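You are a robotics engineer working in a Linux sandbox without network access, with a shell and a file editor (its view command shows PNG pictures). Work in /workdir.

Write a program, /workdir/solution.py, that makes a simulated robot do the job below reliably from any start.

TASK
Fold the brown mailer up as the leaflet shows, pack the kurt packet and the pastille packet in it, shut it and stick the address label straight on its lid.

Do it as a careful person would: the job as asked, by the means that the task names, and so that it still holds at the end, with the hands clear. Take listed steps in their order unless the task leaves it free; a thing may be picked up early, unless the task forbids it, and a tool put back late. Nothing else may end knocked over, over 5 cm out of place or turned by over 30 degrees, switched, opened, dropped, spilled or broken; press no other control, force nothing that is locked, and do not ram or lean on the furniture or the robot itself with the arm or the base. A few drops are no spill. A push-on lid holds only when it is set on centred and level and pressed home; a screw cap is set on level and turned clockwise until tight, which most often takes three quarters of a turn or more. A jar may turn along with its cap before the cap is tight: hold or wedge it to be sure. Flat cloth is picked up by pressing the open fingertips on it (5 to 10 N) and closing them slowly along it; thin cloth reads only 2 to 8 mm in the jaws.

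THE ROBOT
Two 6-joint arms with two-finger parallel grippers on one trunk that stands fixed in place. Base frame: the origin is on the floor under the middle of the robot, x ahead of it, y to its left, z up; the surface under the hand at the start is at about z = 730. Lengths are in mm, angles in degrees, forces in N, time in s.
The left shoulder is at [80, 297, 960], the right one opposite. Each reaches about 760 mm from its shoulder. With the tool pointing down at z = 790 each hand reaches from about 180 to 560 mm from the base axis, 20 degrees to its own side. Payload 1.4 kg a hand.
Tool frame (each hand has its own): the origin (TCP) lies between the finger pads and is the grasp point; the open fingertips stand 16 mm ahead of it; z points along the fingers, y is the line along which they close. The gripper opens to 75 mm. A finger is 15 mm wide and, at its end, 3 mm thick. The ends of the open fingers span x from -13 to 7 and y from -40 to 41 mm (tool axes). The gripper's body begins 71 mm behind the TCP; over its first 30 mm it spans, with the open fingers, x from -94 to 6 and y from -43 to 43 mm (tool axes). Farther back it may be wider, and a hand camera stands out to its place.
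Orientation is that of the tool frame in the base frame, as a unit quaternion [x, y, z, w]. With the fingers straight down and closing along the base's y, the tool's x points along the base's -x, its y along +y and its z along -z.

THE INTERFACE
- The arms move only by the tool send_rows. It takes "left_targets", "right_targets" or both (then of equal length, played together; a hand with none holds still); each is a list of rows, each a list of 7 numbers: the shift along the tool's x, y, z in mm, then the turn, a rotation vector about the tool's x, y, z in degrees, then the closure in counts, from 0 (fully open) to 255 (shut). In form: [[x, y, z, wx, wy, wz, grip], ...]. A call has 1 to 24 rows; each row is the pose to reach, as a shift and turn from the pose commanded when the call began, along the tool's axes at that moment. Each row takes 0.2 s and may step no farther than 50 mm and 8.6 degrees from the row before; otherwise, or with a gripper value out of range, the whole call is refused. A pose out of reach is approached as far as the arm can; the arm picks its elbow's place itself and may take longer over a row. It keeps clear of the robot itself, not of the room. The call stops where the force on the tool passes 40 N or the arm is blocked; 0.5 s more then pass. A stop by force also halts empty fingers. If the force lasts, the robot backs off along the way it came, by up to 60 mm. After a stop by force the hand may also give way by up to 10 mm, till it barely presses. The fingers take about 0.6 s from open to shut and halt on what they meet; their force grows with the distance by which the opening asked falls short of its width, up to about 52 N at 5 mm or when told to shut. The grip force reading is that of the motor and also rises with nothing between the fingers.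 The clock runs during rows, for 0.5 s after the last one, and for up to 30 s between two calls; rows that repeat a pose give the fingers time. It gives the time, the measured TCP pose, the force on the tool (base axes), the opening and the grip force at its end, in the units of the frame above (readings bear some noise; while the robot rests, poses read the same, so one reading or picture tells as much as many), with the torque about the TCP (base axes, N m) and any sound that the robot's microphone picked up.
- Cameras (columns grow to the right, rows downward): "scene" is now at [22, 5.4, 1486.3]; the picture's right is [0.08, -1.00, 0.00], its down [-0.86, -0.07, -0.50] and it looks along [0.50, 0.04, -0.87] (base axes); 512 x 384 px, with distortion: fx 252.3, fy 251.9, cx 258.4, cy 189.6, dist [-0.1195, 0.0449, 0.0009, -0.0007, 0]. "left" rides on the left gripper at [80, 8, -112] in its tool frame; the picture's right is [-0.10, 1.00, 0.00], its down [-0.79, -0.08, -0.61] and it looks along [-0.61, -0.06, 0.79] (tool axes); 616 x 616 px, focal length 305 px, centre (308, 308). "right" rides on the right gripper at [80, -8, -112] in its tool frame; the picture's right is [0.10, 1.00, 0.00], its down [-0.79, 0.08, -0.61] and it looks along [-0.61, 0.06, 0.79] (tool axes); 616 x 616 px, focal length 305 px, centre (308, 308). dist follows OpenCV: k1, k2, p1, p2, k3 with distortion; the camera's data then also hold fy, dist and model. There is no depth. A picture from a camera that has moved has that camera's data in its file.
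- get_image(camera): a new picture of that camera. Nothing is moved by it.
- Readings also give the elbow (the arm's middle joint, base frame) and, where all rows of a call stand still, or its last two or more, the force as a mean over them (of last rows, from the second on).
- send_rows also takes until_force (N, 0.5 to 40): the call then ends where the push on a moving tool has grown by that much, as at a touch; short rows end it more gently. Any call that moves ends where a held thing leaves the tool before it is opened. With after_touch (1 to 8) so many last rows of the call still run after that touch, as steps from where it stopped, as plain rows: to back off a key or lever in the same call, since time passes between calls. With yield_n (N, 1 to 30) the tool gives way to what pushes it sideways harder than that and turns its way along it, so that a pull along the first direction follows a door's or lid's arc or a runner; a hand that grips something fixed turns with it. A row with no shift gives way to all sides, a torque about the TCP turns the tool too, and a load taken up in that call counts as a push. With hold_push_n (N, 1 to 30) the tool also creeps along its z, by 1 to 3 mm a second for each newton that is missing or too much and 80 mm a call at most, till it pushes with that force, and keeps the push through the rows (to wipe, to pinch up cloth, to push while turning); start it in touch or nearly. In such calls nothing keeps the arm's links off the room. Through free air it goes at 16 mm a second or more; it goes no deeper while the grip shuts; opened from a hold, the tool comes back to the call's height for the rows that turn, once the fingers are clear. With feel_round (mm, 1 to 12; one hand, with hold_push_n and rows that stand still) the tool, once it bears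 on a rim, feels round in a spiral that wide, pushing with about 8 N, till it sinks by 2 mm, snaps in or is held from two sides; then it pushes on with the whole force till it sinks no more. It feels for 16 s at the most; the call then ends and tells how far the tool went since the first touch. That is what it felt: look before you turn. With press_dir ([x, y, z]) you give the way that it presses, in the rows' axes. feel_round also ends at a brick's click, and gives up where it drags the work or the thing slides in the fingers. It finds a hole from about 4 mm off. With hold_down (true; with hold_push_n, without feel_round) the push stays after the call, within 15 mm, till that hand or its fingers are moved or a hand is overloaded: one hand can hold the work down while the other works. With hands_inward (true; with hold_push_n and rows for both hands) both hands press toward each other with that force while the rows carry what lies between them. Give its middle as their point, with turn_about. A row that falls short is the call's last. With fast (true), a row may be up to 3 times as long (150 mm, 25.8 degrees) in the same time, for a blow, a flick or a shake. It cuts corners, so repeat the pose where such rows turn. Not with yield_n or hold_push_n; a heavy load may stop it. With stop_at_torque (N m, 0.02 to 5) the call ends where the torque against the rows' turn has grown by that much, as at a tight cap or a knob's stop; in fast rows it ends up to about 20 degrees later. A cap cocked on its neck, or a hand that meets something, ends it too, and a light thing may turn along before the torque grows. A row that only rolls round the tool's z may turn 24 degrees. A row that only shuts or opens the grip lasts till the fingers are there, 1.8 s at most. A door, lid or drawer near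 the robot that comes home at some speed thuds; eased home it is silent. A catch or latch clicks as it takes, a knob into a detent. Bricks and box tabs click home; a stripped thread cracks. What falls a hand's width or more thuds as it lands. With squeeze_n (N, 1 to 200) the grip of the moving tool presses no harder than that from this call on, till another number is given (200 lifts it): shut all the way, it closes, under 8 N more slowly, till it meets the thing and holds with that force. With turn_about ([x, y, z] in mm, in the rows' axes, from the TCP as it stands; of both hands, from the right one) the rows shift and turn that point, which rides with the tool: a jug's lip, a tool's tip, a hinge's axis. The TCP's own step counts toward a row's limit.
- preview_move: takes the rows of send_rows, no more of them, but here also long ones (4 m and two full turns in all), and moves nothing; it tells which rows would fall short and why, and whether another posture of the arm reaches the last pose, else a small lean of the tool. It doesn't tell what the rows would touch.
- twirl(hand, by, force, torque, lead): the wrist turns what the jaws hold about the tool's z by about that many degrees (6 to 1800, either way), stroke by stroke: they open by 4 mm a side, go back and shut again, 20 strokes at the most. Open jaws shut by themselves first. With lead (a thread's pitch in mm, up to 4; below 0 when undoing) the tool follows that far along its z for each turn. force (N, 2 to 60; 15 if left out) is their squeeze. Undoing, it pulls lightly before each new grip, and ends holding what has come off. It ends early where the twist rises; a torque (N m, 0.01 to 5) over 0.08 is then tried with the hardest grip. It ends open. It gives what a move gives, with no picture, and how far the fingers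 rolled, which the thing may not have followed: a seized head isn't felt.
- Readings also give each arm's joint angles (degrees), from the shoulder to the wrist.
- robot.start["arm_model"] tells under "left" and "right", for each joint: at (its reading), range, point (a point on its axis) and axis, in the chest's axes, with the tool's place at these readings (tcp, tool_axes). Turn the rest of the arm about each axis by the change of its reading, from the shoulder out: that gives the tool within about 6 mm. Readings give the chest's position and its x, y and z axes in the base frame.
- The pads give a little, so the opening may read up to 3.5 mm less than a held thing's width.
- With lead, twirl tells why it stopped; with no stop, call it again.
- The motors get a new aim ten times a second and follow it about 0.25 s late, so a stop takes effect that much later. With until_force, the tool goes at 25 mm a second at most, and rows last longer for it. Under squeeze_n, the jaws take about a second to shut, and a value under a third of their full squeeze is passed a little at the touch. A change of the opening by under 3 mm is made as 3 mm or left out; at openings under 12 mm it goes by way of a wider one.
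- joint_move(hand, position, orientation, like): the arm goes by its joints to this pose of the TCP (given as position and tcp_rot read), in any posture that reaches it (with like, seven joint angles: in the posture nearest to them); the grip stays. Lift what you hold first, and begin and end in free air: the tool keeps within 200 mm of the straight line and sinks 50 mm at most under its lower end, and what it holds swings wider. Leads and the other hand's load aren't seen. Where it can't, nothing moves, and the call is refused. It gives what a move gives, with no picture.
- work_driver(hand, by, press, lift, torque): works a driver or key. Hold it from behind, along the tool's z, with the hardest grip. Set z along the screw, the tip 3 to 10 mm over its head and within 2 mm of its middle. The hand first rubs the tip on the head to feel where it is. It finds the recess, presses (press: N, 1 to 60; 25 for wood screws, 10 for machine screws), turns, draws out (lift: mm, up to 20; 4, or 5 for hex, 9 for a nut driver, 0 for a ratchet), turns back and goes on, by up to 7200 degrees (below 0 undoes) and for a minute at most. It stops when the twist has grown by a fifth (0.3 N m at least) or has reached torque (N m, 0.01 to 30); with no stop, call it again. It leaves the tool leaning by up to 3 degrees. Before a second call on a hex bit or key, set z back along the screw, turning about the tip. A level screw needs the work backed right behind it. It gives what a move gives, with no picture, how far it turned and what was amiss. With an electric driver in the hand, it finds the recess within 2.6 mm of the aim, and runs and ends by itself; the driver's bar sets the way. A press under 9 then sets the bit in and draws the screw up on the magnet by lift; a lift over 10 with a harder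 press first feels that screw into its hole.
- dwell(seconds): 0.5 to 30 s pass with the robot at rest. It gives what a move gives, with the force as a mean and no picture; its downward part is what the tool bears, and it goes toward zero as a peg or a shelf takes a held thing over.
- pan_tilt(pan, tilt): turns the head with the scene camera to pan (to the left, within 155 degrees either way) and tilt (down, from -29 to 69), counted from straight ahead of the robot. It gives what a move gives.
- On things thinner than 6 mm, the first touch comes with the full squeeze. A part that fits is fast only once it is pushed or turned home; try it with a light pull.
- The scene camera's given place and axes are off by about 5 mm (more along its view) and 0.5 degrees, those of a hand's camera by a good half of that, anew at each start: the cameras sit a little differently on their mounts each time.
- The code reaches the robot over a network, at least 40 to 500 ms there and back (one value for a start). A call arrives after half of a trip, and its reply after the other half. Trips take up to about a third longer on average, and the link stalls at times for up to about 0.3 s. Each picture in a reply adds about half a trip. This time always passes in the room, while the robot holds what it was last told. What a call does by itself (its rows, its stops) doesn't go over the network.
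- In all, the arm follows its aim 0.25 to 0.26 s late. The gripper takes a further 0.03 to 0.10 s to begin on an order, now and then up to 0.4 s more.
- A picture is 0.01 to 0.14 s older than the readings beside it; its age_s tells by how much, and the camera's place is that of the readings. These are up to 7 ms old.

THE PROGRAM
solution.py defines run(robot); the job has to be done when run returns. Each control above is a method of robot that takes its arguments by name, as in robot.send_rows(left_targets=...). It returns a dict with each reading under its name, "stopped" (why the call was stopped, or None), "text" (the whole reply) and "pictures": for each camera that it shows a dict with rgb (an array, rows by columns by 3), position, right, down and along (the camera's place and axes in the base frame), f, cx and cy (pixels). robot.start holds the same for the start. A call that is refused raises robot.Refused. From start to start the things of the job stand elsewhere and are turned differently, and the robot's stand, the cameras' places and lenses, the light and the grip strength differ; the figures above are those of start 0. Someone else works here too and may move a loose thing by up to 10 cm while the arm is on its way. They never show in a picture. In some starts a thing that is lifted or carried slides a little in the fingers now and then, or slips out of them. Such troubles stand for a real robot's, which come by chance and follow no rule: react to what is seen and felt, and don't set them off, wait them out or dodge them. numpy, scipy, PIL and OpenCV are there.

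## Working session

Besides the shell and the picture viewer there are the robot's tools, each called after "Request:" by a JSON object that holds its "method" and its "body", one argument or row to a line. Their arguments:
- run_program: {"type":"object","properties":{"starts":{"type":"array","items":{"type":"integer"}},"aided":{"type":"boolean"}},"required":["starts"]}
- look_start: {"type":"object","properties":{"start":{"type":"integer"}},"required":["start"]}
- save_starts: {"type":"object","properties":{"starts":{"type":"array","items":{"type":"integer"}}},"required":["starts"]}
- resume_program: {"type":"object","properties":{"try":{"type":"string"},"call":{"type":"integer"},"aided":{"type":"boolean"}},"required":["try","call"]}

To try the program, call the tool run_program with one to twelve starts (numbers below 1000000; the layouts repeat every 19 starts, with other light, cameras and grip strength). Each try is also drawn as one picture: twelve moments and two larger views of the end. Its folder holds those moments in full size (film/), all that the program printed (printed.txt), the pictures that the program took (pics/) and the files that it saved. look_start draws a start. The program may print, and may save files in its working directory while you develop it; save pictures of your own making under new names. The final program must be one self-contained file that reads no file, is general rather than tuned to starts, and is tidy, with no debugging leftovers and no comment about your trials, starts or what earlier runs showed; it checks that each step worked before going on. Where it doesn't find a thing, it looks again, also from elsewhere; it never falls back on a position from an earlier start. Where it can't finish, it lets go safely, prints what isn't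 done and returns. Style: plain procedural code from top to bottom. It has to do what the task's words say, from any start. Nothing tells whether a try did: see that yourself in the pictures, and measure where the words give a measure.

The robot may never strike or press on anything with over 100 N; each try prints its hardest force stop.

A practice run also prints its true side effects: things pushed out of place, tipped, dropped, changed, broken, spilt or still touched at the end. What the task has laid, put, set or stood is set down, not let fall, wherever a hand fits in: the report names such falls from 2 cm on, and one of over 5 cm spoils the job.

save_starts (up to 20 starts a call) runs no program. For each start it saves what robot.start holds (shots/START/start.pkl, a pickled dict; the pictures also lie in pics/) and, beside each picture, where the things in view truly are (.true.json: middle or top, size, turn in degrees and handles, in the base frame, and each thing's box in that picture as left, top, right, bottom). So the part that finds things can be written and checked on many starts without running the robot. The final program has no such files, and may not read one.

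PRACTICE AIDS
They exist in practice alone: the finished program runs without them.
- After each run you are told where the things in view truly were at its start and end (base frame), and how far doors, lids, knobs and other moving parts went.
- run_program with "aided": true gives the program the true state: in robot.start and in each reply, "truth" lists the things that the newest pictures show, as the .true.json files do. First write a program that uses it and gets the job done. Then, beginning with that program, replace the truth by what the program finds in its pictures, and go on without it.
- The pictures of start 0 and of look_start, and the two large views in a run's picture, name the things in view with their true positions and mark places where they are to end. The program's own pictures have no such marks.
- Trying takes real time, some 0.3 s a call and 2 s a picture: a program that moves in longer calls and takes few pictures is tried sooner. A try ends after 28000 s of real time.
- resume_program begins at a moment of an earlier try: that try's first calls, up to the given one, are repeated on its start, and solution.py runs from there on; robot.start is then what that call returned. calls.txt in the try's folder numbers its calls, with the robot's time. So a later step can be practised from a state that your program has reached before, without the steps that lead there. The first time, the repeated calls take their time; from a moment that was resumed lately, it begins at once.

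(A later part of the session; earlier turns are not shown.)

```bash
cd /workdir; cat src/d_calib.py src/e_things.py
```

```text
# ---------------------------------------------------------------- finding the blank, calibrating on it

ARM_SPREAD = np.repeat([3.0, 3.0, 2.0, 10.0, 0.3, 2.7], 3)
SCENE_SPREAD = np.repeat([0.5, 5.0], 3)
FINGER_ENDS = np.array([(5.8, 39.4, 16), (5.8, -39.4, 16)])


def flat_blank(x, y, yaw):
    return {**{name: 0.0 for name in PANELS}, 'x': x, 'y': y, 'yaw': yaw}


def from_above(view, image, z, xs, ys):
    """The image as a map of the level z, rows along x and columns along y; NaN where it can't be seen."""
    X, Y = np.meshgrid(xs, ys, indexing='ij')
    uv = pixels(view, camera_pose(view), np.stack([X, Y, 0 * X + z], -1))
    return sample(np.where(view.hidden, np.nan, image), uv)


def find_mailer(view, like):
    """Slides and turns the shape of a mailer folded like this over the brown parts of the table; None if it fits nowhere."""
    cell, half, eye = 5.0, 85, camera_pose(view)[:3, 3]
    xs, ys = np.arange(-200, 1100, cell), np.arange(-850, 850, cell)
    red = from_above(view, view.red, TABLE + CARD, xs, ys)
    bare = np.nanpercentile(red[(xs > 270) & (xs < 680)][:, abs(ys) < 450], 30)
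    brown = np.nan_to_num(np.where(np.isnan(red), np.nan, np.where(red > bare + 0.28, 1, -1))).astype(np.float32)
    best = (0.55, None)
    for yaw in np.arange(-180, 180, 4.0):
        shape = np.zeros((2 * half + 1,) * 2, np.uint8)
        for T, slab in zip(frames({**like, 'yaw': yaw}).values(), SLABS):
            rays = apply(T, slab[1]) - eye
            shadow = eye + rays * (TABLE + CARD - eye[2]) / rays[:, 2:] - (like['x'], like['y'], 0)
            cv2.fillPoly(shape, [np.rint(shadow[:, 1::-1] / cell + half).astype(np.int32)], 1)
        rim = cv2.dilate(shape, np.ones((9, 9), np.uint8)) - shape
        score = cv2.matchTemplate(brown, (shape / shape.sum() - rim / rim.sum()).astype(np.float32) / 2, cv2.TM_CCORR)
        i, j = np.unravel_index(score.argmax(), score.shape)
        if score[i, j] > best[0]:
            best = (score[i, j], {**like, 'x': xs[i + half], 'y': ys[j + half], 'yaw': yaw})
    return best[1] and fit_mailer([view], [best[1]], {'x': 6, 'y': 6, 'yaw': 3})[0]


def turned_to_fit(view, box):
    """The pose of a hand's camera, which may be several degrees off, turned so that it sees the flat blank where it is."""
    camera, pivot = camera_pose(view), pivot_of(view)
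    sort_pixels(view, camera, box)
    kind = np.pad(cv2.GaussianBlur(view.kind, (0, 0), 3), 1)
    panel, P, out = EDGE_PANEL[::3], EDGE_POINT[::3], np.cross(EDGE_WAY[::3], UP) * 5
    turns = np.array(np.meshgrid(*[np.arange(-7.5, 8, 1.25)] * 3)).reshape(3, -1).T
    Rs = Rot.from_rotvec(turns, degrees=True).as_matrix()
    sides = []
    for s in (1, -1):
        uv = pixels(view, camera, (placed(box, panel, P + s * out) - pivot) @ Rs + pivot)
        u, v = np.moveaxis(np.rint(uv).clip(-1, len(view.kind)).astype(int) + 1, -1, 0)
        sides.append(kind[v, u])
    score = np.minimum(np.maximum(*sides), -np.minimum(*sides)).clip(0).sum(1)
    return nudge(np.r_[turns[score.argmax()], 0, 0, 0], pivot) @ camera


def sighting(view, box, camera, reaches):
    """The camera's pose in the flat blank's axes as one picture tells it, and how firmly; None if too little of it fits."""
    pivot = pivot_of(view)
    sort_pixels(view, camera, box)
    for reach in reaches:
        edges = find_edges(view, camera, box, reach)
        fit = least_squares(lambda x: np.r_[misses(edges, nudge(x, pivot) @ camera, box), x * 0.05], np.zeros(6),
                            loss='cauchy', f_scale=reach / 6, max_nfev=12)
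        camera = nudge(fit.x, pivot) @ camera
    miss = misses(edges, camera, box)
    good = abs(miss) < 1.5
    if good.sum() < max(40, 0.6 * len(edges.expected)):
        return None
    J = np.column_stack([(misses(edges, camera @ nudge(d), box) - miss) / 0.01 for d in 0.01 * np.eye(6)])[good]
    noise = np.repeat([0.01, 0.1] if view.name == 'scene' else [0.08, 0.3], 3)
    weight = np.linalg.cholesky(np.linalg.inv(2.25 * np.linalg.inv(J.T @ J + 1e-6 * np.eye(6)) + np.diag(noise ** 2))).T
    return SimpleNamespace(view=view, camera=inverse(frames(box)['base']) @ camera, weight=weight)


def finger_ends(views):
    """Where the ends of the open fingers show in a hand's pictures: the tops of two dark wedges."""
    found = []
    for u, v in np.rint(pixels(views[0], S.mount[views[0].name], FINGER_ENDS)).astype(int):
        patch = np.exp(np.max([view.light[v - 24:v + 24, u - 24:u + 24] for view in views], 0))
        patch = cv2.resize(patch, None, fx=4, fy=4, interpolation=cv2.INTER_CUBIC)
        dark = patch < (np.percentile(patch[-40:], 10) + np.percentile(patch[:60], 30)) / 2
        _, labels, stats, _ = cv2.connectedComponentsWithStats(dark.astype(np.uint8))
        rows, columns = np.nonzero(labels == 1 + stats[1:, 4].argmax())
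        found.append((u - 24.5 + (columns[rows <= rows.min() + 4].mean() + 0.5) / 4, v - 24.5 + rows.min() / 4))
    return np.array(found)


def calibrate():
    """Finds the errors of both arms and of the three cameras, and the blank's places, from all sightings."""
    spread = np.r_[ARM_SPREAD, ARM_SPREAD, SCENE_SPREAD]
    lenses = {s.view.name: s.view for s in S.rounds[0].sightings}

    def errors(x):
        return {'left': x[:18], 'right': x[18:36], 'scene': x[36:42]}

    def residuals(x):
        err, parts = errors(x), []
        for taken, place in zip(S.rounds, x[42:].reshape(-1, 3)):
            base = pose([*place[:2], TABLE], rz(place[2]))
            for s in taken.sightings:
                D = inverse(camera_pose(s.view, err[s.view.name])) @ base @ s.camera
                parts.append(s.weight @ np.r_[turn_of(D[:3, :3]), D[:3, 3]])
        parts += [2 * (pixels(lenses[h], S.mount[h] @ nudge(err[h][12:]), FINGER_ENDS) - S.ends[h]).ravel() for h in SIDE]
        return np.concatenate(parts + [x[:42] / spread])

    x = np.r_[S.err['left'], S.err['right'], S.err['scene'], np.ravel([r.place for r in S.rounds])]
    x = robust_fit(residuals, x, (200, 30, 8, 3, 2), plain=8 + 42)
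    S.err = errors(x)
    for taken, place in zip(S.rounds, x[42:].reshape(-1, 3)):
        taken.place = place
    S.box = flat_blank(*x[-3:]);say('  calibrated',[len(r.sightings) for r in S.rounds],np.percentile(abs(residuals(x)),[50,90,99]))


def rest(h):
    """The route to a place at the side from which the arm hides nothing of the table."""
    return route(h, (170, 510 * SIDE[h], 985), rz(25 * SIDE[h]) @ DOWN, over=TABLE + 190)


def overview():
    fly({h: rest(h) for h in SIDE})
    return take_view('scene')


def far_poses(h):
    s = SIDE[h]
    x, y = np.clip(at(0, 40, 0)[:2], (380, -110), (450, 110))
    return [(vec(x + dx, y + s * dy, z), lean(s * heading, angle, s * roll)) for dx, dy, z, heading, angle, roll in (
        (-30, 180, 900, 170, 5, 0), (-50, 140, 850, 140, 30, 0), (10, 150, 860, 120, 40, 55), (20, 130, 850, 90, 12, 0),
        (50, 190, 860, 90, 30, -5), (-40, 170, 850, 70, 8, 0), (0, 150, 880, 110, 25, -10))]


def working_poses(h, lift):
    """Poses close over the blank that are like those of the folding."""
    poses = {'left': ((0, 300, 35, 12, 15), (0, 270, 45, 45, 10), (0, 130, 50, 60, 25), (20, 180, 45, 40, 28), (30, 80, 45, 0, 22),
                      (-10, 20, 45, 30, 12), (40, 110, 70, 0, 55), (-70, 190, 50, 10, 0)),
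             'right': ((0, 30, 35, 25, 12), (20, -130, 45, 45, 10), (20, -140, 50, 56, 22), (30, -50, 45, 0, 22), (40, -110, 70, 0, 55),
                       (-20, -150, 50, 35, 10), (60, -130, 60, 40, 28), (-70, -60, 50, 10, 0))}
    poses = [(at(x, y, z + lift), slanted(own_side(h), outward, backward)) for x, y, z, outward, backward in poses[h]]
    return [(p + next((z for z in range(0, 70, 5) if gap_to_things(balls(h, joints_for(h, p + z * UP, R), 75)) > 16 + lift), 70) * UP, R) for p, R in poses]


def calibration_round(poses):
    """Takes pictures of the flat blank from these poses and calibrates anew; False if it moved meanwhile or doesn't fit."""
    views = [overview()]
    first = find_mailer(views[0], flat_blank(400, 0, 0))
    if not first:
        return False
    S.box = first
    for k, pair in enumerate(zip(*map(poses, SIDE))):
        fly({h: route(h, p, R, opening=75, over=TABLE + (0 if k else 150)) + [way(p, R, hold=1)] for h, (p, R) in zip(SIDE, pair)})
        views += [take_view(h) for h in SIDE]
    views.append(overview())
    S.box = find_mailer(views[-1], first) or first
    if S.box is first or abs(wrap(place_of(S.box) - place_of(first))).max() > 2:
        say('  FAILED calibration',place_of(S.box),place_of(first))
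        return False
    if not S.rounds:
        S.ends = {h: finger_ends([v for v in views if v.name == h]) for h in SIDE}
    S.rounds.append(SimpleNamespace(place=place_of(S.box)))
    for reaches in ((14, 8, 4), (6, 4, 3)):
        rough = len(S.rounds) == 1 and reaches[0] == 14
        found = [sighting(v, S.box, turned_to_fit(v, S.box) if rough and v.name in SIDE else camera_pose(v), reaches[v.name == 'scene':])
                 for v in views]
        S.rounds[-1].sightings = [s for s in found if s]
        if any(sum(s.view.name == name for s in found if s) < least for name, least in (('left', 3), ('right', 3), ('scene', 1))):
            S.rounds.pop()
            return False
        calibrate()
    S.overview = views[-1]
    return True


def calibrate_from_afar():
    for pan in (None, None, 0, 25, -25):
        if pan is not None:
            heard(S.robot.pan_tilt(pan=pan, tilt=58))
        if calibration_round(far_poses):
            return
    raise GiveUp('the flat mailer was not found')


def calibrate_from_near():
    """Refines the calibration with the blank in its place, from higher up if a hand has brushed it."""
    for lift in (10, 22, 36):
        drag_blank(S.first_place)
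        try:
            if calibration_round(lambda h: working_poses(h, lift)):
                return
        except Stopped:
            recover()
            look(x=20, y=20, yaw=10)


# ---------------------------------------------------------------- the other things on the table

# Seen from above, each is made of bands (from y, to y, half the width); those of its print add up to its darkness.
LOOKS = {
    'kurt packet': SimpleNamespace(height=21, width=55, reach=60, least=0.83, tint=(-9, 0.0), blue=0.05, paper=-0.45, top=[(-48, 48, 25.5)], print=(
        (33, 41, 26, 0.25), (2, 23, 22, 0.8), (-12, -5, 20, 0.4), (-25, -18, 8.5, 0.4), (-41, -33, 26, 0.25))),
    'pastille packet': SimpleNamespace(height=18, width=48, reach=60, least=0.81, tint=(0.7, 9), blue=-9, paper=-1.5, top=[(-49, 49, 21)], print=(
        (39.5, 46, 23, 0.3), (13, 23.5, 18, 0.7), (-3, 8, 19, 0.7), (-16, -9.5, 17, 0.45), (-28, -21, 8.5, 0.45),
        (-46, -39.5, 23, 0.3))),
    'label': SimpleNamespace(height=75, reach=102, least=0.88, tint=(-9, 0.3), blue=-9, paper=-0.45, top=[(-14, 83, 55), (-47, 0, 35)], print=(
        (-18, 95, 65, 1.6), (-18, 50, 38, -1.6), (-40, -20, 26, 0.6), (33, 43, 28, 0.3)))}
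PACKETS = ('kurt packet', 'pastille packet')
CELL = 4.0
MAP_X, MAP_Y = np.arange(100, 950, CELL), np.arange(-720, 720, CELL)


def table_colour(view):
    """The bare table's redness and brightness in this picture."""
    xs, ys = np.arange(300, 620, 10.0), np.arange(-480, 540, 10.0)
    red, light = (from_above(view, image, TABLE, xs, ys) for image in (view.red, view.light))
    if np.isfinite(red).sum() < 50:
        red, light = view.red, view.light
    bare = np.nanpercentile(red, 25, method='nearest')
    return bare, np.median(light[abs(red - bare) < 0.15])


def summed(image, weight):
    return cv2.filter2D(image, -1, weight.astype(np.float32), borderType=cv2.BORDER_REPLICATE)


def mean(image, weight):
    return summed(image, weight / weight.sum())


def match_print(view, name, z, xs, ys, yaws):
    """For each spot of a map of the level z, how well the thing's print fits there at best, and at which turn."""
    looks, cell = LOOKS[name], xs[1] - xs[0]
    red, light = (from_above(view, image - bare, z, xs, ys).astype(np.float32) for image, bare in zip((view.red, view.light), table_colour(view)))
    unseen = np.isnan(light).astype(np.float32)
    red, light = np.nan_to_num(red), cv2.GaussianBlur(np.nan_to_num(light), (0, 0), 2 / cell)
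    half, scores = int(looks.reach / cell), []
    for yaw in yaws:
        x, y = np.tensordot(rz(-yaw)[:2, :2], np.mgrid[-half:half + 1, -half:half + 1] * cell, 1)

        def band(y0, y1, x1):
            return np.prod(np.clip(np.array([x1 - abs(x), y - y0, y1 - y]) / cell + 0.5, 0, 1), 0).astype(np.float32)

        ink = cv2.GaussianBlur(sum(dark * band(*edges) for *edges, dark in looks.print), (0, 0), 2.5 / cell)
        top = (sum(band(*edges) for edges in looks.top) > 0.5).astype(np.float32)
        basis = np.linalg.qr(np.column_stack([(k * top).ravel() for k in (1, x, y, ink)]))[0].T.reshape(4, *top.shape)
        basis[3] *= -np.sign((basis[3] * ink).sum())
        *shading, printed = (summed(light, k) for k in basis)
        score = printed / np.sqrt(np.maximum(summed(light ** 2, top) - np.sum(np.square(shading), 0), 0.05 ** 2 * top.sum()))
        tint, paper = mean(red, np.maximum(ink, 0) ** 3), np.maximum(basis[3], 0)
        scores.append(score * (tint > looks.tint[0]) * (tint < looks.tint[1]) * (mean(red, paper) - tint > looks.blue)
                      * (mean(light, paper) > looks.paper) * (mean(unseen, top) < 0.08))
    return np.max(scores, 0), np.array(yaws)[np.argmax(scores, 0)]


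def find_thing(view, name, floor=TABLE, near=None):
    """The middle of the thing's top and its turn; None if it isn't seen."""
    z, reach = floor + LOOKS[name].height, LOOKS[name].reach
    low, high = (vec(200, -680), vec(770, 680)) if near is None else (near[:2] - 130, near[:2] + 130)
    xs, ys = (np.arange(a - reach, b + reach, 3.0) for a, b in zip(low, high))
    scores, yaws = match_print(view, name, z, xs, ys, np.arange(-180, 180, 9.0))
    scores[(xs < 195) | (xs > 770)] = 0
    found = []
    for _ in range(6):
        i, j = np.unravel_index(scores.argmax(), scores.shape)
        if scores[i, j] < 0.45:
            break
        scores[np.hypot(xs[:, None] - xs[i], ys - ys[j]) < 14] = 0
        us, vs = (np.arange(-reach - 8, reach + 8.5) + v for v in (xs[i], ys[j]))
        close, turns = (m[reach:-reach, reach:-reach] for m in match_print(view, name, z, us, vs, yaws[i, j] + np.arange(-7, 7.1)))
        i, j = np.unravel_index(close.argmax(), close.shape)
        found.append(SimpleNamespace(top=vec(us[i + reach], vs[j + reach], z), yaw=turns[i, j], score=close[i, j]))
    S.found = found
    return max((thing for thing in found if thing.score > LOOKS[name].least), key=lambda thing: thing.score, default=None)


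def survey(view):
    """Maps how far each spot is from the feeder and the leaflet, and from anything that isn't bare table."""
    bare_red, bare_light = table_colour(view)
    red, light = (from_above(view, image, TABLE, MAP_X, MAP_Y) for image in (view.red - bare_red, view.light - bare_light))
    X, Y = np.meshgrid(MAP_X, MAP_Y, indexing='ij')
    loose = from_above(view, silhouette(view, camera_pose(view), S.box).astype(float), TABLE, MAP_X, MAP_Y) > 0
    loose = cv2.dilate(loose.astype(np.uint8), np.ones((7, 7), np.uint8)) > 0
    for name in PACKETS:
        loose |= np.hypot(X - S.things[name].top[0] - 5, Y - S.things[name].top[1] - 3) < 85

    def solid(mask, cells):
        return cv2.morphologyEx((mask & ~loose).astype(np.uint8), cv2.MORPH_OPEN, np.ones((cells, cells), np.uint8))

    not_table = solid(~((abs(red) < 0.25) & (light > -1.4)), 4)
    S.front = np.percentile([MAP_X[np.flatnonzero(column[MAP_X < 330]).max(initial=0)]
                             for column in not_table.T[abs(MAP_Y - 130) < 330]], 70)
    drawings = solid((red > 0.2) & (X > 570) & (Y > -150) & (Y < 520), 3)
    blocked = cv2.dilate(drawings, np.ones((45, 36), np.uint8), anchor=(26, 29))  # the leaflet round its drawings
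    label = S.things['label']
    x, y = np.tensordot(rz(-label.yaw)[:2, :2], [X - label.top[0], Y - label.top[1]], 1)
    blocked |= (abs(x) < 61) & (abs(y - 30) < 61) | (abs(x) < 40) & (abs(y) < 52)
    S.clear, S.bare = (cv2.distanceTransform(1 - mask, cv2.DIST_L2, 5) * CELL for mask in (blocked, blocked | not_table))


def on_map(distances, P):
    return map_coordinates(distances, [(P[..., 0] - MAP_X[0]) / CELL, (P[..., 1] - MAP_Y[0]) / CELL], order=1, mode='nearest')
```

```bash
cd /workdir; cat src/f_drag.py
```

```text
# ---------------------------------------------------------------- making room and bringing the blank into place

def look(*guesses, holding=False, **spread):
    """Brings the mailer's state up to date. Each guess holds angles that may have come about; spread widens its place."""
    free = [name for guess in guesses for name in guess]
    free += [name for name, low in (('front', 4), ('back', 4), ('lid', 20)) if low < S.box[name] < 80]
    spread = {'x': 6, 'y': 6, 'yaw': 3, **{name: 2 if name == 'front' else 6 for name in free if name not in PLACE}, **spread}
    guesses = [{**S.box, **guess} for guess in guesses or [{}]]
    move({h: stay(h, hold=1) for h in SIDE})
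    views = [take_view(name) for name in ('scene', 'left', 'right')]
    S.box, share = fit_mailer(views, guesses, spread);seen(views, spread, share)
    if holding and share < 0.3:
        S.box = guesses[0]
    elif share < 0.55 and not holding:
        recover()
        views = [overview()]
        S.box, share = fit_mailer(views, guesses, spread);seen(views, spread, share)
        for found in filter(None, (find_mailer(views[0], guess) for guess in guesses)):
            box, better = fit_mailer(views, [found], spread);say('  search',place_of(box),better)
            if better > share + 0.15:
                S.box, share = box, better
        if share < 0.35:
            raise GiveUp('the mailer is not where or as it should be')


def slanted(out, outward, backward=15.0):
    """A tool that closes along the level direction out and leans that way, and toward the robot, as does its camera."""
    ahead = np.cross(out, UP) * np.sign(out[1])
    return turn(np.cross(UP, out) * outward) @ turn(np.cross(ahead, UP) * backward) @ tool(-UP, np.cross(UP, ahead))


def touching(p, R):
    """Where the middle of the shut fingertips is when their lowest corner rests at the height of p."""
    return p - UP * min(R[2] @ (x, y, 17) for x in (-9, 7) for y in (-3, 3)) + UP * (R[2] @ TIP)


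def own_side(h):
    return vec(0, SIDE[h], 0)


def pressing_tool(h, p):
    """A tool for pressing on p that leans to its own side, where it grips best, and as far back as the reach needs."""
    ahead = p[0] - shoulder(h)[0]
    return slanted(own_side(h), np.interp(SIDE[h] * p[1], (200, 330), (40, 20)), np.interp(ahead, (220, 330, 420, 540), (0, 15, 15, 35)))


def drag(tracks, load, over=TABLE + 110):
    """Presses shut fingertips on the first point of each track and draws what is under them along it."""
    fly({h: route(h, P[0] + 22 * UP, pressing_tool(h, P[0]), opening=0, over=over) for h, P in tracks.items()})
    ways = {}
    for h, P in tracks.items():
        first, last = pressing_tool(h, P[0]), pressing_tool(h, P[-1])
        ways[h] = pin(P[0], first, load)
        P = np.array([touching(p, pressing_tool(h, p)) for p in P])
        ways[h] += [way(p, pressing_tool(h, p), load * (0.4 * (p - before) / max(4, np.linalg.norm(p - before)) - UP), step=50, swing=9)
                    for before, p in zip(P, P[1:])]
        ways[h] += [way(P[-1], last, ways[h][-1].force, hold=1), way(P[-1], last, -load / 3 * UP), way(P[-1], last), way(P[-1] + 15 * UP, last), way(P[-1] + 95 * UP, last, step=45, hold=2)]
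    move(ways)


def move(ways, **options):
    if not go(ways, **options):
        raise Stopped('an arm met something')


def holds(h, thickness):
    return thickness * 0.75 - 1.6 < width(h) < thickness + 6


def check_grip(h, thickness):
    if not holds(h, thickness):
        raise Stopped('the %s hand missed its grip' % h)


def recover(first=None):
    """Lets go of the mailer and takes both hands up into free air; one goes first if it is named or if they hinder each other."""
    def away(h):
        now = stay(h)
        back = now.p - 50 * now.R[:, 2] * (now.p[2] < TABLE + 200)
        above = back + max(0, TABLE + 130 - back[2]) * UP + 25 * own_side(h)
        return [way(now.p, now.R, opening=max(20, S.arm[h].opening, width(h) + 8), hold=2)] + [
            way(drawn_in(h, p, now.R, S.arm[h].point), now.R, step=22) for p in (back, above)]

    if first:
        go({first: away(first)}, squeeze_n=200)
    if not go({h: away(h) for h in SIDE if h != first}, squeeze_n=200):
        for h in ('left', 'right', 'left'):
            go({h: away(h)})
    anchor()


def eased(length, step):
    """Shares of a way, row by row, that begin and end gently."""
    n = max(2, int(np.ceil(length / step)) + 1)
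    return np.interp(np.arange(n + 1), [0, 1, n - 1, n], [0, 0.5, n - 1.5, n - 1]) / (n - 1) if n > 2 else vec(0, 0.5, 1)


def outline(box, extra=()):
    """Points round the mailer in its own axes, with extra ones for the hands."""
    P = placed({**box, 'x': 0, 'y': 0, 'yaw': 0}, EDGE_PANEL[::5], EDGE_POINT[::5])[:, :2]
    return np.vstack([P, *extra])


def laid(P, places):
    """These points of the mailer in the room, for each place (x, y, yaw)."""
    x, y, yaw = np.moveaxis(np.asarray(places, float)[..., None], -2, 0)
    return np.stack([x + P[:, 0] * cos(yaw) - P[:, 1] * sin(yaw), y + P[:, 0] * sin(yaw) + P[:, 1] * cos(yaw)], -1)


def crowding(P, places):
    return (np.maximum(0, 25 - on_map(S.clear, laid(P, places)).min(-1)) / 5) ** 2


def best_place(P, wish, slack):
    """The place nearest to the wish at which these points of the mailer are clear of the feeder and the leaflet."""
    places = np.array(np.meshgrid(*[np.linspace(-2.5, 2.5, n) * s + w for n, s, w in zip((11, 21, 5), slack, wish)])).reshape(3, -1).T
    places = places[places[:, 0] > S.front + 105]
    return places[(crowding(P, places) + (((places - wish) / (np.array(slack) + 1e-6)) ** 2).sum(1)).argmin()]


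def best_path(P, start, goal, share=1.0, held=False):
    """Places from start to goal, bowed out so that the mailer touches nothing; unless it is held, it may turn either way."""
    t, middle, paths, costs = np.linspace(0, share, 25)[:, None], P.mean(0)[None], [], []
    a, b = laid(middle, start), laid(middle, goal)
    short = wrap(goal[2] - start[2])
    for swing in (short, short - 360 * np.sign(short))[:1 if held else 2]:
        yaw = start[2] + swing * t
        for bow in (np.mgrid[-10:11:10, -20:61:20] if held else np.mgrid[-100:101:20, -100:101:20]).reshape(2, -1).T:
            line = a + (b - a) * t + bow * np.sin(np.pi * t)
            path = np.hstack([line - laid(middle, np.hstack([0 * line, yaw]))[:, 0], yaw])
            paths.append(path)
            costs.append(crowding(P, path).max() + crowding(P, path).mean() + (bow ** 2).sum() / 3000 + abs(swing) / 15
                         + (max(0, S.front + 80 - line[:, 0].min()) / 10) ** 2)
    return paths[np.argmin(costs)]


def best_stroke(path):
    """Tracks for two fingertips on the blank that take it as far along the path as the arms allow."""
    spots = np.array([(x, y) for x in range(-180, 181, 20) for y in range(-80, 261, 20)
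                      if abs(x) < 50 or abs(y) < 30 or (abs(x) < 110 and abs(y) < 90)], float)
    for n in range(len(path), 2, -1):
        P = laid(spots, path[:n])
        length = np.linalg.norm(np.diff(P, axis=0), axis=2).sum(0)
        spare = {h: np.minimum.reduce([590 - r, r - 260, 2 * (P[..., 0] - max(S.front + 20, 250)), 0 * r + 4 * (190 - length)]).min(0)
                 for h in SIDE for r in [np.linalg.norm(P - shoulder(h)[:2], axis=2)]}
        apart = P[::3, :, None] - P[::3, None]
        span = np.linalg.norm(apart[0], axis=2)
        score = np.minimum.reduce([np.minimum(spare['left'][:, None], spare['right']) / 2, span - 200,
                                   np.minimum(apart[..., 1].min(0), P[-1, :, None, 1] - P[-1, :, 1]) - 130])
        for k in np.argsort(-score, axis=None)[:12]:
            if score.flat[k] < 0:
                break
            tracks = {h: np.insert(P[:, i], 2, TABLE + CARD, axis=1) for h, i in zip(SIDE, np.unravel_index(k, score.shape))}
            if all(room_for_both({h: (T[i], pressing_tool(h, T[i])) for h, T in tracks.items()}) > 0 for i in (0, n // 2, n - 1)):
                t = eased(max(np.linalg.norm(np.diff(T, axis=0), axis=1).sum() for T in tracks.values()), 22) * (n - 1)
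                return {h: np.column_stack([np.interp(t, np.arange(n), c) for c in T.T]) for h, T in tracks.items()}, path[round(0.75 * (n - 1))]
    raise GiveUp('the mailer lies out of reach')


def room_for_both(poses):
    bodies = {h: balls(h, joints_for(h, p, R), 0) for h, (p, R) in poses.items()}
    return min(room(h, p, R, others=bodies[OTHER[h]]) for h, (p, R) in poses.items())


def place_of(box):
    return vec(*(box[n] for n in PLACE))


def is_at(goal, leeway=1.0):
    miss = place_of(S.box) - goal
    return np.hypot(*miss[:2]) < 15 * leeway and abs(wrap(miss[2])) < 5 * leeway


def drag_blank(goal):
    for _ in range(12):
        if is_at(goal):
            return
        beyond = vec(0, 0, np.clip(wrap(goal[2] - S.box['yaw']), -3, 3))
        tracks, reached = best_stroke(best_path(outline(S.box), place_of(S.box), goal + beyond, 1.15))
        try:
            drag(tracks, 6)
        except Stopped:
            recover()
        S.box.update(zip(PLACE, reached));say('stroke to', reached)
        look(x=20, y=20, yaw=10)
    if not is_at(goal, 2):
        raise GiveUp('the blank would not slide into place')


def plan_places():
    """Where the mailer is to lie for its front and back, and for the rest; and the points that it sweeps on its way."""
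    flat = outline(S.box)
    walled = outline({**S.box, 'front': 75, 'back': 75})
    S.first_place = best_place(outline(S.box, [(x, -215) for x in (-10, 50, 110)]), (410, -15, -4), (20, 50, 6))
    hand = np.array([(250, -140), (250, -80), (300, -80), (325, -30), (330, 10), (325, 50)])
    S.place_for = {'right': best_place(np.vstack([walled, hand]), (436, 50, -90), (8, 60, 0)),
                   'left': best_place(np.minimum(np.vstack([walled, hand]), (200, 400)), (436, -35, -90), (8, 50, 0))}
    S.place_for['ears'] = best_place(np.vstack([walled, np.minimum(hand, (262, 400)), (250, 110)]), np.minimum(S.place_for['right'], (460, 100, 0)), (8, 30, 0))
    paths = [(flat, best_path(flat, place_of(S.box), S.first_place)), (walled, [S.place_for['right']]),
             (walled, best_path(walled, S.first_place, S.place_for['ears'], held=True))]
    hands = [laid(np.array([(-30, 350), (30, 350)]), S.first_place), laid(np.array([(-275, -30), (-275, 30)]), S.place_for['left'])]
    return np.vstack([laid(P, path).reshape(-1, 2) for P, path in paths] + hands)


def parking_spot(name, swept, must=False):
    """The nearest free spot to the left to which the packet can be pushed in a straight line, and how bad that spot is."""
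    start, other = S.things[name].top[:2], S.things[PACKETS[1 - PACKETS.index(name)]].top[:2]
    spots = np.vstack([start, np.mgrid[220:560:10, 200:560:10].reshape(2, -1).T])
    lines = start + np.linspace(0.15, 1, 12)[:, None, None] * (spots - start)
    blank = laid(outline(S.box), place_of(S.box))
    reach, length = (np.linalg.norm(spots - p, axis=1) for p in (shoulder('left')[:2], start))
    on = (spots - start) / (length[:, None] + 1e-6)
    behind = start - 77 * on
    lacks = [80 - cKDTree(swept).query(spots)[0], 65 - on_map(S.bare, spots), 125 - np.linalg.norm(spots - other, axis=1),
             (reach - 490) * (length > 0), (95 - np.linalg.norm(lines - other, axis=2).min(0)) / 2,
             (55 - cKDTree(blank).query(lines)[0].min(0)) / 2, 50 - on_map(S.clear, lines).min(0),
             np.minimum(350 - spots[:, 0], 530 - spots[:, 1]) * (length > 0), (270 - reach) * (length > 0),
             np.minimum(205 + 45 * on[:, 0].clip(0) - behind[:, 0], 470 - behind[:, 1]) * (length > 0), (45 - length) * must]
    cost = np.sum(np.maximum(0, lacks) ** 2, 0) / 10 + length / 10 + 25 * (length > 0)
    return spots[cost.argmin()], cost.min()


def seek(name, h):
    """Looks for a thing with a hand's camera where it was last seen, else with the head, turned ever farther toward it."""
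    for attempt in range(4):
        last = S.things.get(name)
        aim = vec(430, 330 * SIDE[h], TABLE) if last is None else last.top
        hover(h, aim + (15 * attempt, -10 * attempt * SIDE[h], 0), 140 + 30 * attempt)
        found = find_thing(take_view(h), name, near=None if last is None else last.top)
        if found:
            S.things[name] = found;say('  found',name,found.top,found.yaw,'%.2f'%found.score,[truth().get(name.replace('label','address label'),{}).get(k) for k in('centre','yaw')])
            return found
        fly({h: rest(h)})
        if attempt:
            heard(S.robot.pan_tilt(pan=(attempt - 1) * 15 * SIDE[h], tilt=58))
        S.things[name] = find_thing(take_view('scene'), name) or last;say('  not seen',name,S.things[name])
    raise GiveUp('the %s was not found' % name)


def hover(h, p, height):
    """Brings a hand's camera to see p a little short of the fingertips."""
    away = (p - shoulder(h))[:2]
    heading, reach = np.degrees(np.arctan2(away[1], away[0])), np.linalg.norm(away)

    def placing(angle, distance):
        return np.r_[shoulder(h)[:2] + distance * vec(cos(heading), sin(heading)), p[2] + height - 40], lean(heading + 180, angle)

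    def cost(choice):
        tip, R = placing(*choice)
        _, down, ahead = apply(inverse(pose(tip - R @ TIP, R) @ S.mount[h]), p)
        q = joints_for(h, tip, R)
        spare = min(4 * (joint_margin(q) - 3), 4 * (q[2] - 55), gap_to_stand(h, balls(h, q, 75)) - 25)
        return abs(np.degrees(np.arctan2(down, ahead)) + 24) + abs(choice[0]) / 4 + ahead / 30 + max(0, -spare)

    tip, R = placing(*min(((angle, distance) for angle in range(-30, 31, 5) for distance in reach + np.arange(-240, 101, 20)), key=cost))
    fly({h: route(h, tip, R, opening=75, over=TABLE + 110) + [way(tip, R, hold=2)]})


def park_packets(swept):
    """Slides the packets out of the mailer's way and into good reach."""
    for _ in range(6):
        spots = {name: parking_spot(name, swept) for name in PACKETS}
        moves = [name for name in PACKETS if np.linalg.norm(spots[name][0] - S.things[name].top[:2]) > 30]
        if not moves:
            return
        name = min(moves, key=lambda name: spots[name][1])
        seek(name, 'left')
        shove(name, parking_spot(name, swept)[0])


def shove(name, spot):
    """Pushes a packet to this spot with the tips of the half-open fingers."""
    packet = S.things[name]
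    if np.linalg.norm(spot - packet.top[:2]) < 10:
        return
    on = unit(np.r_[spot - packet.top[:2], 0]);say('park', name, packet.top, spot)
    start = np.r_[packet.top[:2], TABLE + 6] - (abs(on @ rz(packet.yaw)) @ (28, 53, 0) + 24) * on
    end = np.r_[spot, TABLE + 6] - 38 * on

    def pusher(p, side, angle):
        R = turn(unit(np.cross(p - shoulder('left'), UP)) * angle) @ tool(-UP, side * np.cross(on, UP))
        return touching(p, R) + 23 * abs(R[2, 1]) * UP, R

    def cost(p, side, angle):
        tip, R = pusher(p, side, angle)
        return abs(angle) + sum(3 * max(0, 12 - room('left', tip + z * UP, R, 44)) + 3 * max(0, 18 - margin_of('left', way(tip + z * UP, R))) for z in (0, 70))

    def best_angle(p, side):
        return min(range(-20, 61, 5), key=lambda angle: cost(p, side, angle))

    side = min((1, -1), key=lambda side: sum(cost(p, side, best_angle(p, side)) for p in (start, end)))
    angles = [best_angle(p, side) for p in (start, end)]
    track = [pusher(start + (end - start) * t, side, np.interp(t, (0, 1), angles)) for t in eased(np.linalg.norm(end - start), 18)]
    (p, R), (last, turned) = track[0], track[-1]
    try:
        fly({'left': route('left', p + 45 * UP, R, opening=44, over=TABLE + 110)})
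        move({'left': [way(p + 15 * UP, R), way(p, R, step=8)] + [way(*pose_there, step=45) for pose_there in track[1:] + track[-1:]]
              + [way(last - 15 * on, turned), way(last - 15 * on + 60 * UP, turned)]})
    except Stopped:
        recover()
    packet.top = np.r_[spot, packet.top[2]]
    seek(name, 'left')


def get_ready():
    calibrate_from_afar()
    S.things = {name: find_thing(S.overview, name) for name in LOOKS}
    for name in LOOKS:
        if S.things[name] is None:
            seek(name, 'left' if name in PACKETS else 'right')
    survey(S.overview)
    swept = plan_places();say('places', S.first_place, S.place_for)
    park_packets(swept)
    calibrate_from_near();set_gauge()
    drag_blank(S.first_place)
```

```bash
cd /workdir; cat src/h_pack.py; cat mk.sh; head -12 src/dev.py
```

```text
# ---------------------------------------------------------------- packing and shutting

def packet_grip(name):
    """The best grip across a packet's width, a little short of its middle, and the room that it has."""
    packet, other = S.things[name], S.things[PACKETS[1 - PACKETS.index(name)]]
    near = np.vstack([laid(outline(S.box), place_of(S.box)), laid(np.mgrid[-25:26:25, -50:51:20].reshape(2, -1).T, np.r_[other.top[:2], other.yaw])])
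    fingers = laid(np.mgrid[-45:46:90, -30:31:15].reshape(2, -1).T, np.r_[packet.top[:2], packet.yaw])
    grips = []
    for heading in packet.yaw + vec(90, -90):
        for angle in (25, 12):
            R = lean(heading, angle)
            p = touching(np.r_[packet.top[:2] + 17 * vec(cos(heading), sin(heading)), TABLE + 3], R)
            grips.append((p, R, min(15, cKDTree(near).query(fingers)[0].min() - 20, *(room('left', p + z * UP, R, 75) for z in (10, 90)))))
    return max(grips, key=lambda grip: grip[2])


def take_packet(name):
    """Grips a packet and lifts it, first sliding it to where there is room for that; False if it isn't held then."""
    size = LOOKS[name].width
    seek(name, 'left')
    for _ in range(3):
        p, R, spare = packet_grip(name)
        if spare > 0:
            break
        shove(name, parking_spot(name, laid(outline(S.box, [(x, y) for x in (-150, -200) for y in (-60, 0, 60)]), place_of(S.box)), True)[0])
    fly({'left': route('left', p + 40 * UP, R, opening=75, over=TABLE + 100)})
    move({'left': [way(p + 15 * UP, R), way(p, R, step=8, hold=1), way(p, R, opening=0, hold=5)]}, squeeze_n=25)
    say('  grip', width('left'), p, S.last['left_gripper_force'])
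    move({'left': [way(p + 10 * UP, R), way(p + 95 * UP, R, hold=1)]})
    return abs(width('left') - size) < 7


def put_packet(name, x):
    """Sets the held packet down on the mailer's floor, against the back wall to leave room for the tuck; False if it was lost on the way."""
    R, size = lean(S.box['yaw'] - 90, np.degrees(np.arccos(-stay('left').R[2, 2]))), LOOKS[name].width
    p = touching(at(x, 0, CARD + 3), R)
    move({'left': route('left', at(-210, -35, 100), R)[:-1] + [way(at(x, -27, 100), R, step=40), way(at(x, -17, 85), R, hold=1)]})
    move({'left': [way(at(x, -12, 60), R, step=15), way(p + along(0, -12, 9), R, step=15), way(p + 6 * UP, R, step=5), way(p, R, step=3), way(p, R, -3 * UP, hold=1)]})
    held = abs(width('left') - size) < 7;say('  at release', width('left'))
    move({'left': [way(p, R, opening=size + 8, hold=2), way(p + 30 * UP, R, step=15), way(at(x, -20, 115), R, hold=1)]}, squeeze_n=200)
    return held


def redness_inside():
    """The redness over the mailer's floor, beyond that of the table, in squares of 4 mm."""
    view, spots = take_view('scene'), np.insert(np.mgrid[-80:81:4, -35:56:4].reshape(2, -1).T, 2, 23, axis=1)
    return sample(view.red, pixels(view, camera_pose(view), on_panel('base', spots))) - table_colour(view)[0]


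def lies_outside(name):
    packet = find_thing(take_view('scene'), name)
    return packet is not None and np.linalg.norm((packet.top - at(0, 0, 0))[:2]) > 110


def pack_both():
    """Lays the packets side by side in the mailer; the pale one and the red one must then show on its brown floor."""
    square_up(PACKING_PLACE)
    floor = np.median(redness_inside())
    for name, x, change in zip(PACKETS, (-29, 33), (-0.33, 0.45)):
        for _ in range(5):
            if name in S.handled:
                break
            set_down = False
            try:
                if take_packet(name):
                    set_down = put_packet(name, x)
                else:
                    move({'left': stay('left', opening=75, hold=2)}, squeeze_n=200)
            except Stopped:
                recover()
            fly({'left': [way(at(-200, -40, 130), stay('left').R, step=60)]})
            look()
            area = 16 * ((redness_inside() - floor) / change > 1).sum();say('  area', name, area, set_down, truth().get(name))
            if area > 2200 and (set_down or area > 3400 and not lies_outside(name)):
                S.things[name] = SimpleNamespace(top=at(x, 6, CARD + LOOKS[name].height), yaw=S.box['yaw'])
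                S.handled.add(name)
        if name not in S.handled:
            raise GiveUp('the %s is not in the mailer' % name)


def on_flap(name, p, toward, camera, **angles):
    """A pinch at this point of a panel, with the fingers along one way in the panel and the camera to another."""
    T = frames({**S.box, **angles})[name]
    return apply(T, (*p, CARD / 2)), T[:3, :3] @ tool(toward, np.cross(toward, camera))


def on_wing(h, wing, lid, clear=0.0, down=0.0, **more):
    s = ACROSS[h]
    p, R = on_flap(h + ' wing', (s * 127, 208), vec(-s * sin(37), -cos(37), 0), vec(s, 0, 0), lid=lid, **{h + ' wing': wing})
    return way(p - clear * R[:, 2], R, -down * UP, swing=8.3, **more)


def leave_wing(h, lid):
    last = on_wing(h, 84, lid - 8, 50)
    return [on_wing(h, 84, lid, down=2), on_wing(h, 84, lid, opening=24, hold=2), on_wing(h, 86, lid - 3, 28), last,
            way(last.p + along(60 * ACROSS[h], 0, 20), last.R)]


def fold_wings():
    """Pinches both wings of the lid, turns them in and lowers the lid till they are between the side walls."""
    start, bent = S.box['lid'], {h: min(S.box[h + ' wing'], 70) for h in SIDE}
    first = {h: on_wing(h, bent[h], start) for h in SIDE}
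    fly({h: route(h, w.p + along(55 * ACROSS[h] * cos(bent[h]), -55 * sin(bent[h]), 10), w.R, opening=50) for h, w in first.items()})
    move({h: [on_wing(h, bent[h], start, hold=1), on_wing(h, bent[h], start, opening=0, hold=3)] for h in SIDE})
    for h in SIDE:
        check_grip(h, CARD)
    move({h: [on_wing(h, a, 0, down=1.5) for a in np.linspace(bent[h] + 4, 94, 14)] + [on_wing(h, 94, 0, down=2, hold=1)] for h in SIDE})
    move({h: [on_wing(h, 94, a, down=np.interp(a, (0, 25), (2, 4))) for a in (4, 9, 14, 19, 24, 29, 34, 38, 42, 42)] for h in SIDE})
    S.box.update({'lid': 42, 'left wing': 88, 'right wing': 88})


def by_tuck(skew, tuck, lid=42, clear=0.0, force=(0, 0, 0), **more):
    """The right hand's pinch on its end of the tuck."""
    p, R = on_flap('tuck', (62, 284), vec(-sin(skew), -cos(skew), 0), vec(-1, 0, 0), lid=lid, tuck=tuck)
    return way(p - clear * R[:, 2], R, along(*force), swing=8.3, **more)


def tuck_reach():
    """The skew of the pinch with which the wrist bends the tuck farthest, and how far that is."""
    def farthest(skew):
        return next(a for a in range(0, 71, 2) if a == 70 or margin_of('right', by_tuck(skew, a, 38)) < 4)

    skew = max(range(56, 85, 2), key=farthest)
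    return skew, farthest(skew)


def take_tuck(skew, tuck, lid):
    return [by_tuck(skew, tuck, lid, 70, opening=70, point=TIP), by_tuck(skew, tuck, lid, 30), by_tuck(skew, tuck, lid, hold=1),
            by_tuck(skew, tuck, lid, opening=0, hold=3)]


def leave_tuck(skew, tuck, lid):
    return [by_tuck(skew, tuck, lid), by_tuck(skew, tuck, lid, opening=45, hold=2), by_tuck(skew, tuck, lid, 70)]


def draw_lid_down():
    """The right hand goes over from its wing to the tuck and draws the lid down by it, so that it stays half shut."""
    skew, most = tuck_reach()
    first, *ways = take_tuck(skew, np.clip(S.box['tuck'], 0, most - 12), 42)
    move({'right': leave_wing('right', 42), 'left': [on_wing('left', 90, 42, down=4), on_wing('left', 87, 42, down=6)]})
    fly({'right': route('right', first.p, first.R, opening=70)})
    move({'right': ways})
    check_grip('right', CARD)
    move({'left': leave_wing('left', 42), 'right': [by_tuck(skew, 0, force=(0, 0, -1.5))]})
    ways = [by_tuck(skew, tuck, lid, force=(0, 0, -down))
            for tuck, lid, down in ((0, 47, 2), (0, 53, 2.5), (-1, 59, 3), (-2, 64, 3), (-3, 68, 3), (-3, 68, 3), (0, 61, 1.5), (2, 53, 0.7), (3, 47, 0.3))]
    move({'right': ways + leave_tuck(skew, 2, 43)})


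def upright(h, forward, aside):
    """A tool that closes from the mailer's front to its back; its top leans to the front and to its own side."""
    return turn(along(forward, 0, 0)) @ lean(S.box['yaw'] + 90 + 90 * SIDE[h], aside)


def behind_lid(push=0.0, clear=0.0):
    """The left hand's shut fingertips against the back wall, under the lid's hinge."""
    R = upright('left', 0, 48) @ rz(-40)
    return way(pushing(at(-2 * clear, 68 + min(0.7 * clear, 14), 48 + 0.8 * clear), R, along(0, -1, 0)), R, push * along(0, -1, -0.4), point=TIP)


def backed(approach, ways, leaving):
    """The right hand goes these ways at the tuck while the left hand keeps the mailer from sliding back."""
    first, aside = approach[0], behind_lid(clear=65)
    fly({'right': route('right', first.p, first.R, opening=first.opening or 0, point=first.point, over=first.p[2]),
         'left': route('left', aside.p, aside.R, opening=0)})
    move({'left': [behind_lid(clear=gap) for gap in (50, 35, 20, 10, 4, 0)], 'right': approach}, snaps=2);S.trace=6*(start_no()%2)*(len(ways)>20);S.both=1
    move({'right': ways, 'left': [behind_lid(max(0, 0.85 * w.force @ along(0, 1, 0))) for w in ways]}, snaps=3);S.trace=0;both('done');S.both=0
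    move({'right': leaving, 'left': [behind_lid(clear=gap) for gap in (8, 20, 35, 50, 65)]}, snaps=2);both('left')


def bend_tuck():
    """Pinches the tuck and bends it as far as the wrist goes."""
    skew, most = tuck_reach();say('  most',most,skew)
    lid, start = S.box['lid'], np.clip(S.box['tuck'], -15, most - 24)
    ways = [by_tuck(skew, start + t * (most - start), np.interp(t, (0, 0.5), (lid, 38)), force=min(1, 1.6 * t) * vec(0, 3, -2))
            for t in np.r_[np.linspace(0.1, 1, 9), 1, 1]]
    ways += [by_tuck(skew, share * most, lid, force=(0, push, -down))
             for share, lid, push, down in ((0.82, 40, 1.5, 1.5), (0.62, 44, 0.5, 1.5), (0.5, 48, 0, 1.5), (0.45, 46, 0, 0))]
    fly({'right': ready('right')})
    backed(take_tuck(skew, start, lid), ways, leave_tuck(skew, 0.43 * most, 43))
    fly({h: ready(h) for h in SIDE})


def curl_tuck():
    """The sloping back of the fingers bends the tuck far under."""
    def on_edge(tuck, push=0.0, clear=0.0):
        lid = np.interp(tuck, (25, 90), (S.box['lid'] - 2, 43))
        slope = np.interp(lid + tuck, (105, 130, 165), (42, 35, 20))
        R, normal = turn(along(42 - slope, 0, 0)) @ turn(along(0, 12, 0)) @ rz(S.box['yaw'] + 90) @ DOWN, along(0, cos(slope), -sin(slope))
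        back = np.interp(tuck, (20, 50, 124), (20, 25, 19))
        return way(on_panel('tuck', (3, 308, 0), lid=lid, tuck=tuck) - clear * normal, R, push * normal, point=(-9 - 0.81 * back, 0, 16 - back))

    start = min(S.box['tuck'], 25)
    steps = [(25, 1), (32, 3.5), (40, 5.2), (48, 6.5), (56, 6.8), (65, 5.8), (75, 4.8), (85, 4.2), (95, 3.9), (105, 3.8), (115, 3.9),
             (124, 4), (124, 4), (124, 4), (110, 2.3), (92, 1), (74, 0), (60, 0)]
    fly({'right': ready('right')})
    backed([on_edge(start, clear=clear) for clear in (36, 30, 18, 9, 3, 0)], [on_edge(*step) for step in steps],
           [on_edge(55, clear=12), on_edge(45, clear=35)])


def tuck_in():
    """One finger keeps the tuck bent under while the other lowers the lid, till the tuck is behind the front wall."""
    lid_rests, tuck_rests = S.box['lid'], min(S.box['tuck'], 62)

    def astride(lid, tuck, press=0.0, clear=0.0):
        T = frames({**S.box, 'lid': lid, 'tuck': tuck})
        front, back = apply(T['tuck'], (2, 293, -clear)), apply(T['lid'], (2, 214, 0))
        span = back - front
        R = upright('right', max(22, np.degrees(np.arctan2(span[2], span @ along(0, 1, 0)))), 18)
        closing = R[:, 1] * np.sign(R[:, 1] @ span)
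        opening = min(72, span @ closing + np.interp(tuck, (70, 105), (10, 0)))
        push = np.clip(0.09 * (tuck - tuck_rests), 0, 6.1)
        return way(front + closing * opening / 2, R, push * T['tuck'][:3, 2] + press * T['lid'][:3, 2], opening=opening, point=TIP, swing=8.3)

    def on_lid(forward, opening, push=0.0, press=0.0, clear=0.0):
        T, R = frames({**S.box, 'lid': 75})['lid'], upright('right', forward, 18)
        return way(apply(T, (2, 212, -clear)), R, along(0, push, 0) + press * T[:3, 2],
                   opening=opening, point=finger(R, along(0, 1, 0), opening), swing=8.3)

    high = np.clip(lid_rests + 12, 45, 52)
    ways = [astride(np.interp(a, (tuck_rests, 90), (lid_rests, high)), a, max(0, a - 90) / 12) for a in np.linspace(tuck_rests + 4, 108, 7)]
    ways += [astride(lid, tuck, press) for lid, tuck, press in ((high, 114, 2), *[(high, 118, 2.3)] * 2, (54, 118, 2.6), (57, 118, 2.9), (60, 118, 3.2),
                                                                (63, 117, 3.8), (66, 116, 4.8), (69, 114, 6), (72, 112, 7), *[(74, 111, 7.5)] * 3)]
    first = astride(lid_rests, tuck_rests, clear=12)
    backed([way(first.p - gap * first.R[:, 2], first.R, opening=first.opening, point=TIP) for gap in (45, 30, 15, 5, 0)] + [astride(lid_rests, tuck_rests)],
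           ways + [on_lid(*step) for step in ((37, 49, 3.5, 6), (29, 49, 2.3, 4.7), (21, 49, 1, 3.7), (14, 53, 0, 3.2), *[(14, 62, 0, 3.2)] * 2)],
           [on_lid(14, 62, clear=clear) for clear in (0, 15, 40, 65)])


def lift_lid():
    """The fingertips get under both ends of a tuck that has stayed outside and raise the lid for another try."""
    def under(h, lid, x, below, lift=0.0):
        p = on_panel('tuck', (ACROSS[h] * x, 282, CARD), lid=lid)
        return way(p - below * UP, slanted(outward(h + ' outer'), 50, 25), lift * UP, point=TIP, step=20)

    start = S.box['lid']
    first = {h: under(h, start, 104, -5) for h in SIDE}
    fly({h: route(h, w.p, w.R, opening=0, over=TABLE + 130) for h, w in first.items()})
    move({h: [under(h, start, x, below) for x, below in ((98, 18), (82, 42), (62, 42), (62, 30))]
          + [under(h, lid, 62, 28, 0.7) for lid in np.r_[np.linspace(start - 3, 48, 7), 48]]
          + [under(h, 48, x, below) for x, below in ((66, 38), (88, 45), (125, 30))] for h in SIDE}, snaps=1);both('lifted')
    fly({h: ready(h) for h in SIDE})


def press_home():
    """The left hand's shut fingertips press on the middle of the lid."""
    def on_lid(lid, down=0.0, clear=0.0):
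        T, R = frames({**S.box, 'lid': lid})['lid'], upright('left', 0, 38)
        return way(pushing(apply(T, (-8, 189, -clear)), R, T[:3, 2]), R, -down * UP, point=TIP)

    start = min(S.box['lid'], 75)
    above = on_lid(start, clear=30)
    fly({'left': route('left', above.p, above.R, opening=0, over=above.p[2]) + [on_lid(start, clear=10)], 'right': ready('right')})
    move({'left': [on_lid(start, 1), on_lid(start + 2, 4)] + [on_lid(*step) for step in ((78, 7), (82, 9), (86, 10), (90, 11), *[(90, 13)] * 4)]})
    move({'left': unpin('left', 70)})
    fly({'left': ready('left')})
cd /workdir; cat src/[a-y]_*.py src/dev.py ${1:-exp.py} > solution.py; python3 -m py_compile solution.py

# ---- development helpers
import os,re,pickle,time
np.set_printoptions(precision=1,suppress=True,linewidth=220)
def say(*a):
    open('log.txt','a').write(' '.join(str(x) for x in a)+'\n')
def note(r):
    extra=[l for l in r['text'].split('\n') if l.strip() and not l.startswith(('time_s','left_','right_','chest','head','stops so','left joints allow','right joints allow'))]
    if extra: say('  TEXT',r['time_s'],[e[:230] for e in extra])
    if r.get('sound') or r.get('sounds'): say('  SOUND',r.get('sound'),r.get('sounds'))
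    if 'truth' in r: S.truth=r['truth']
    record(r)
```

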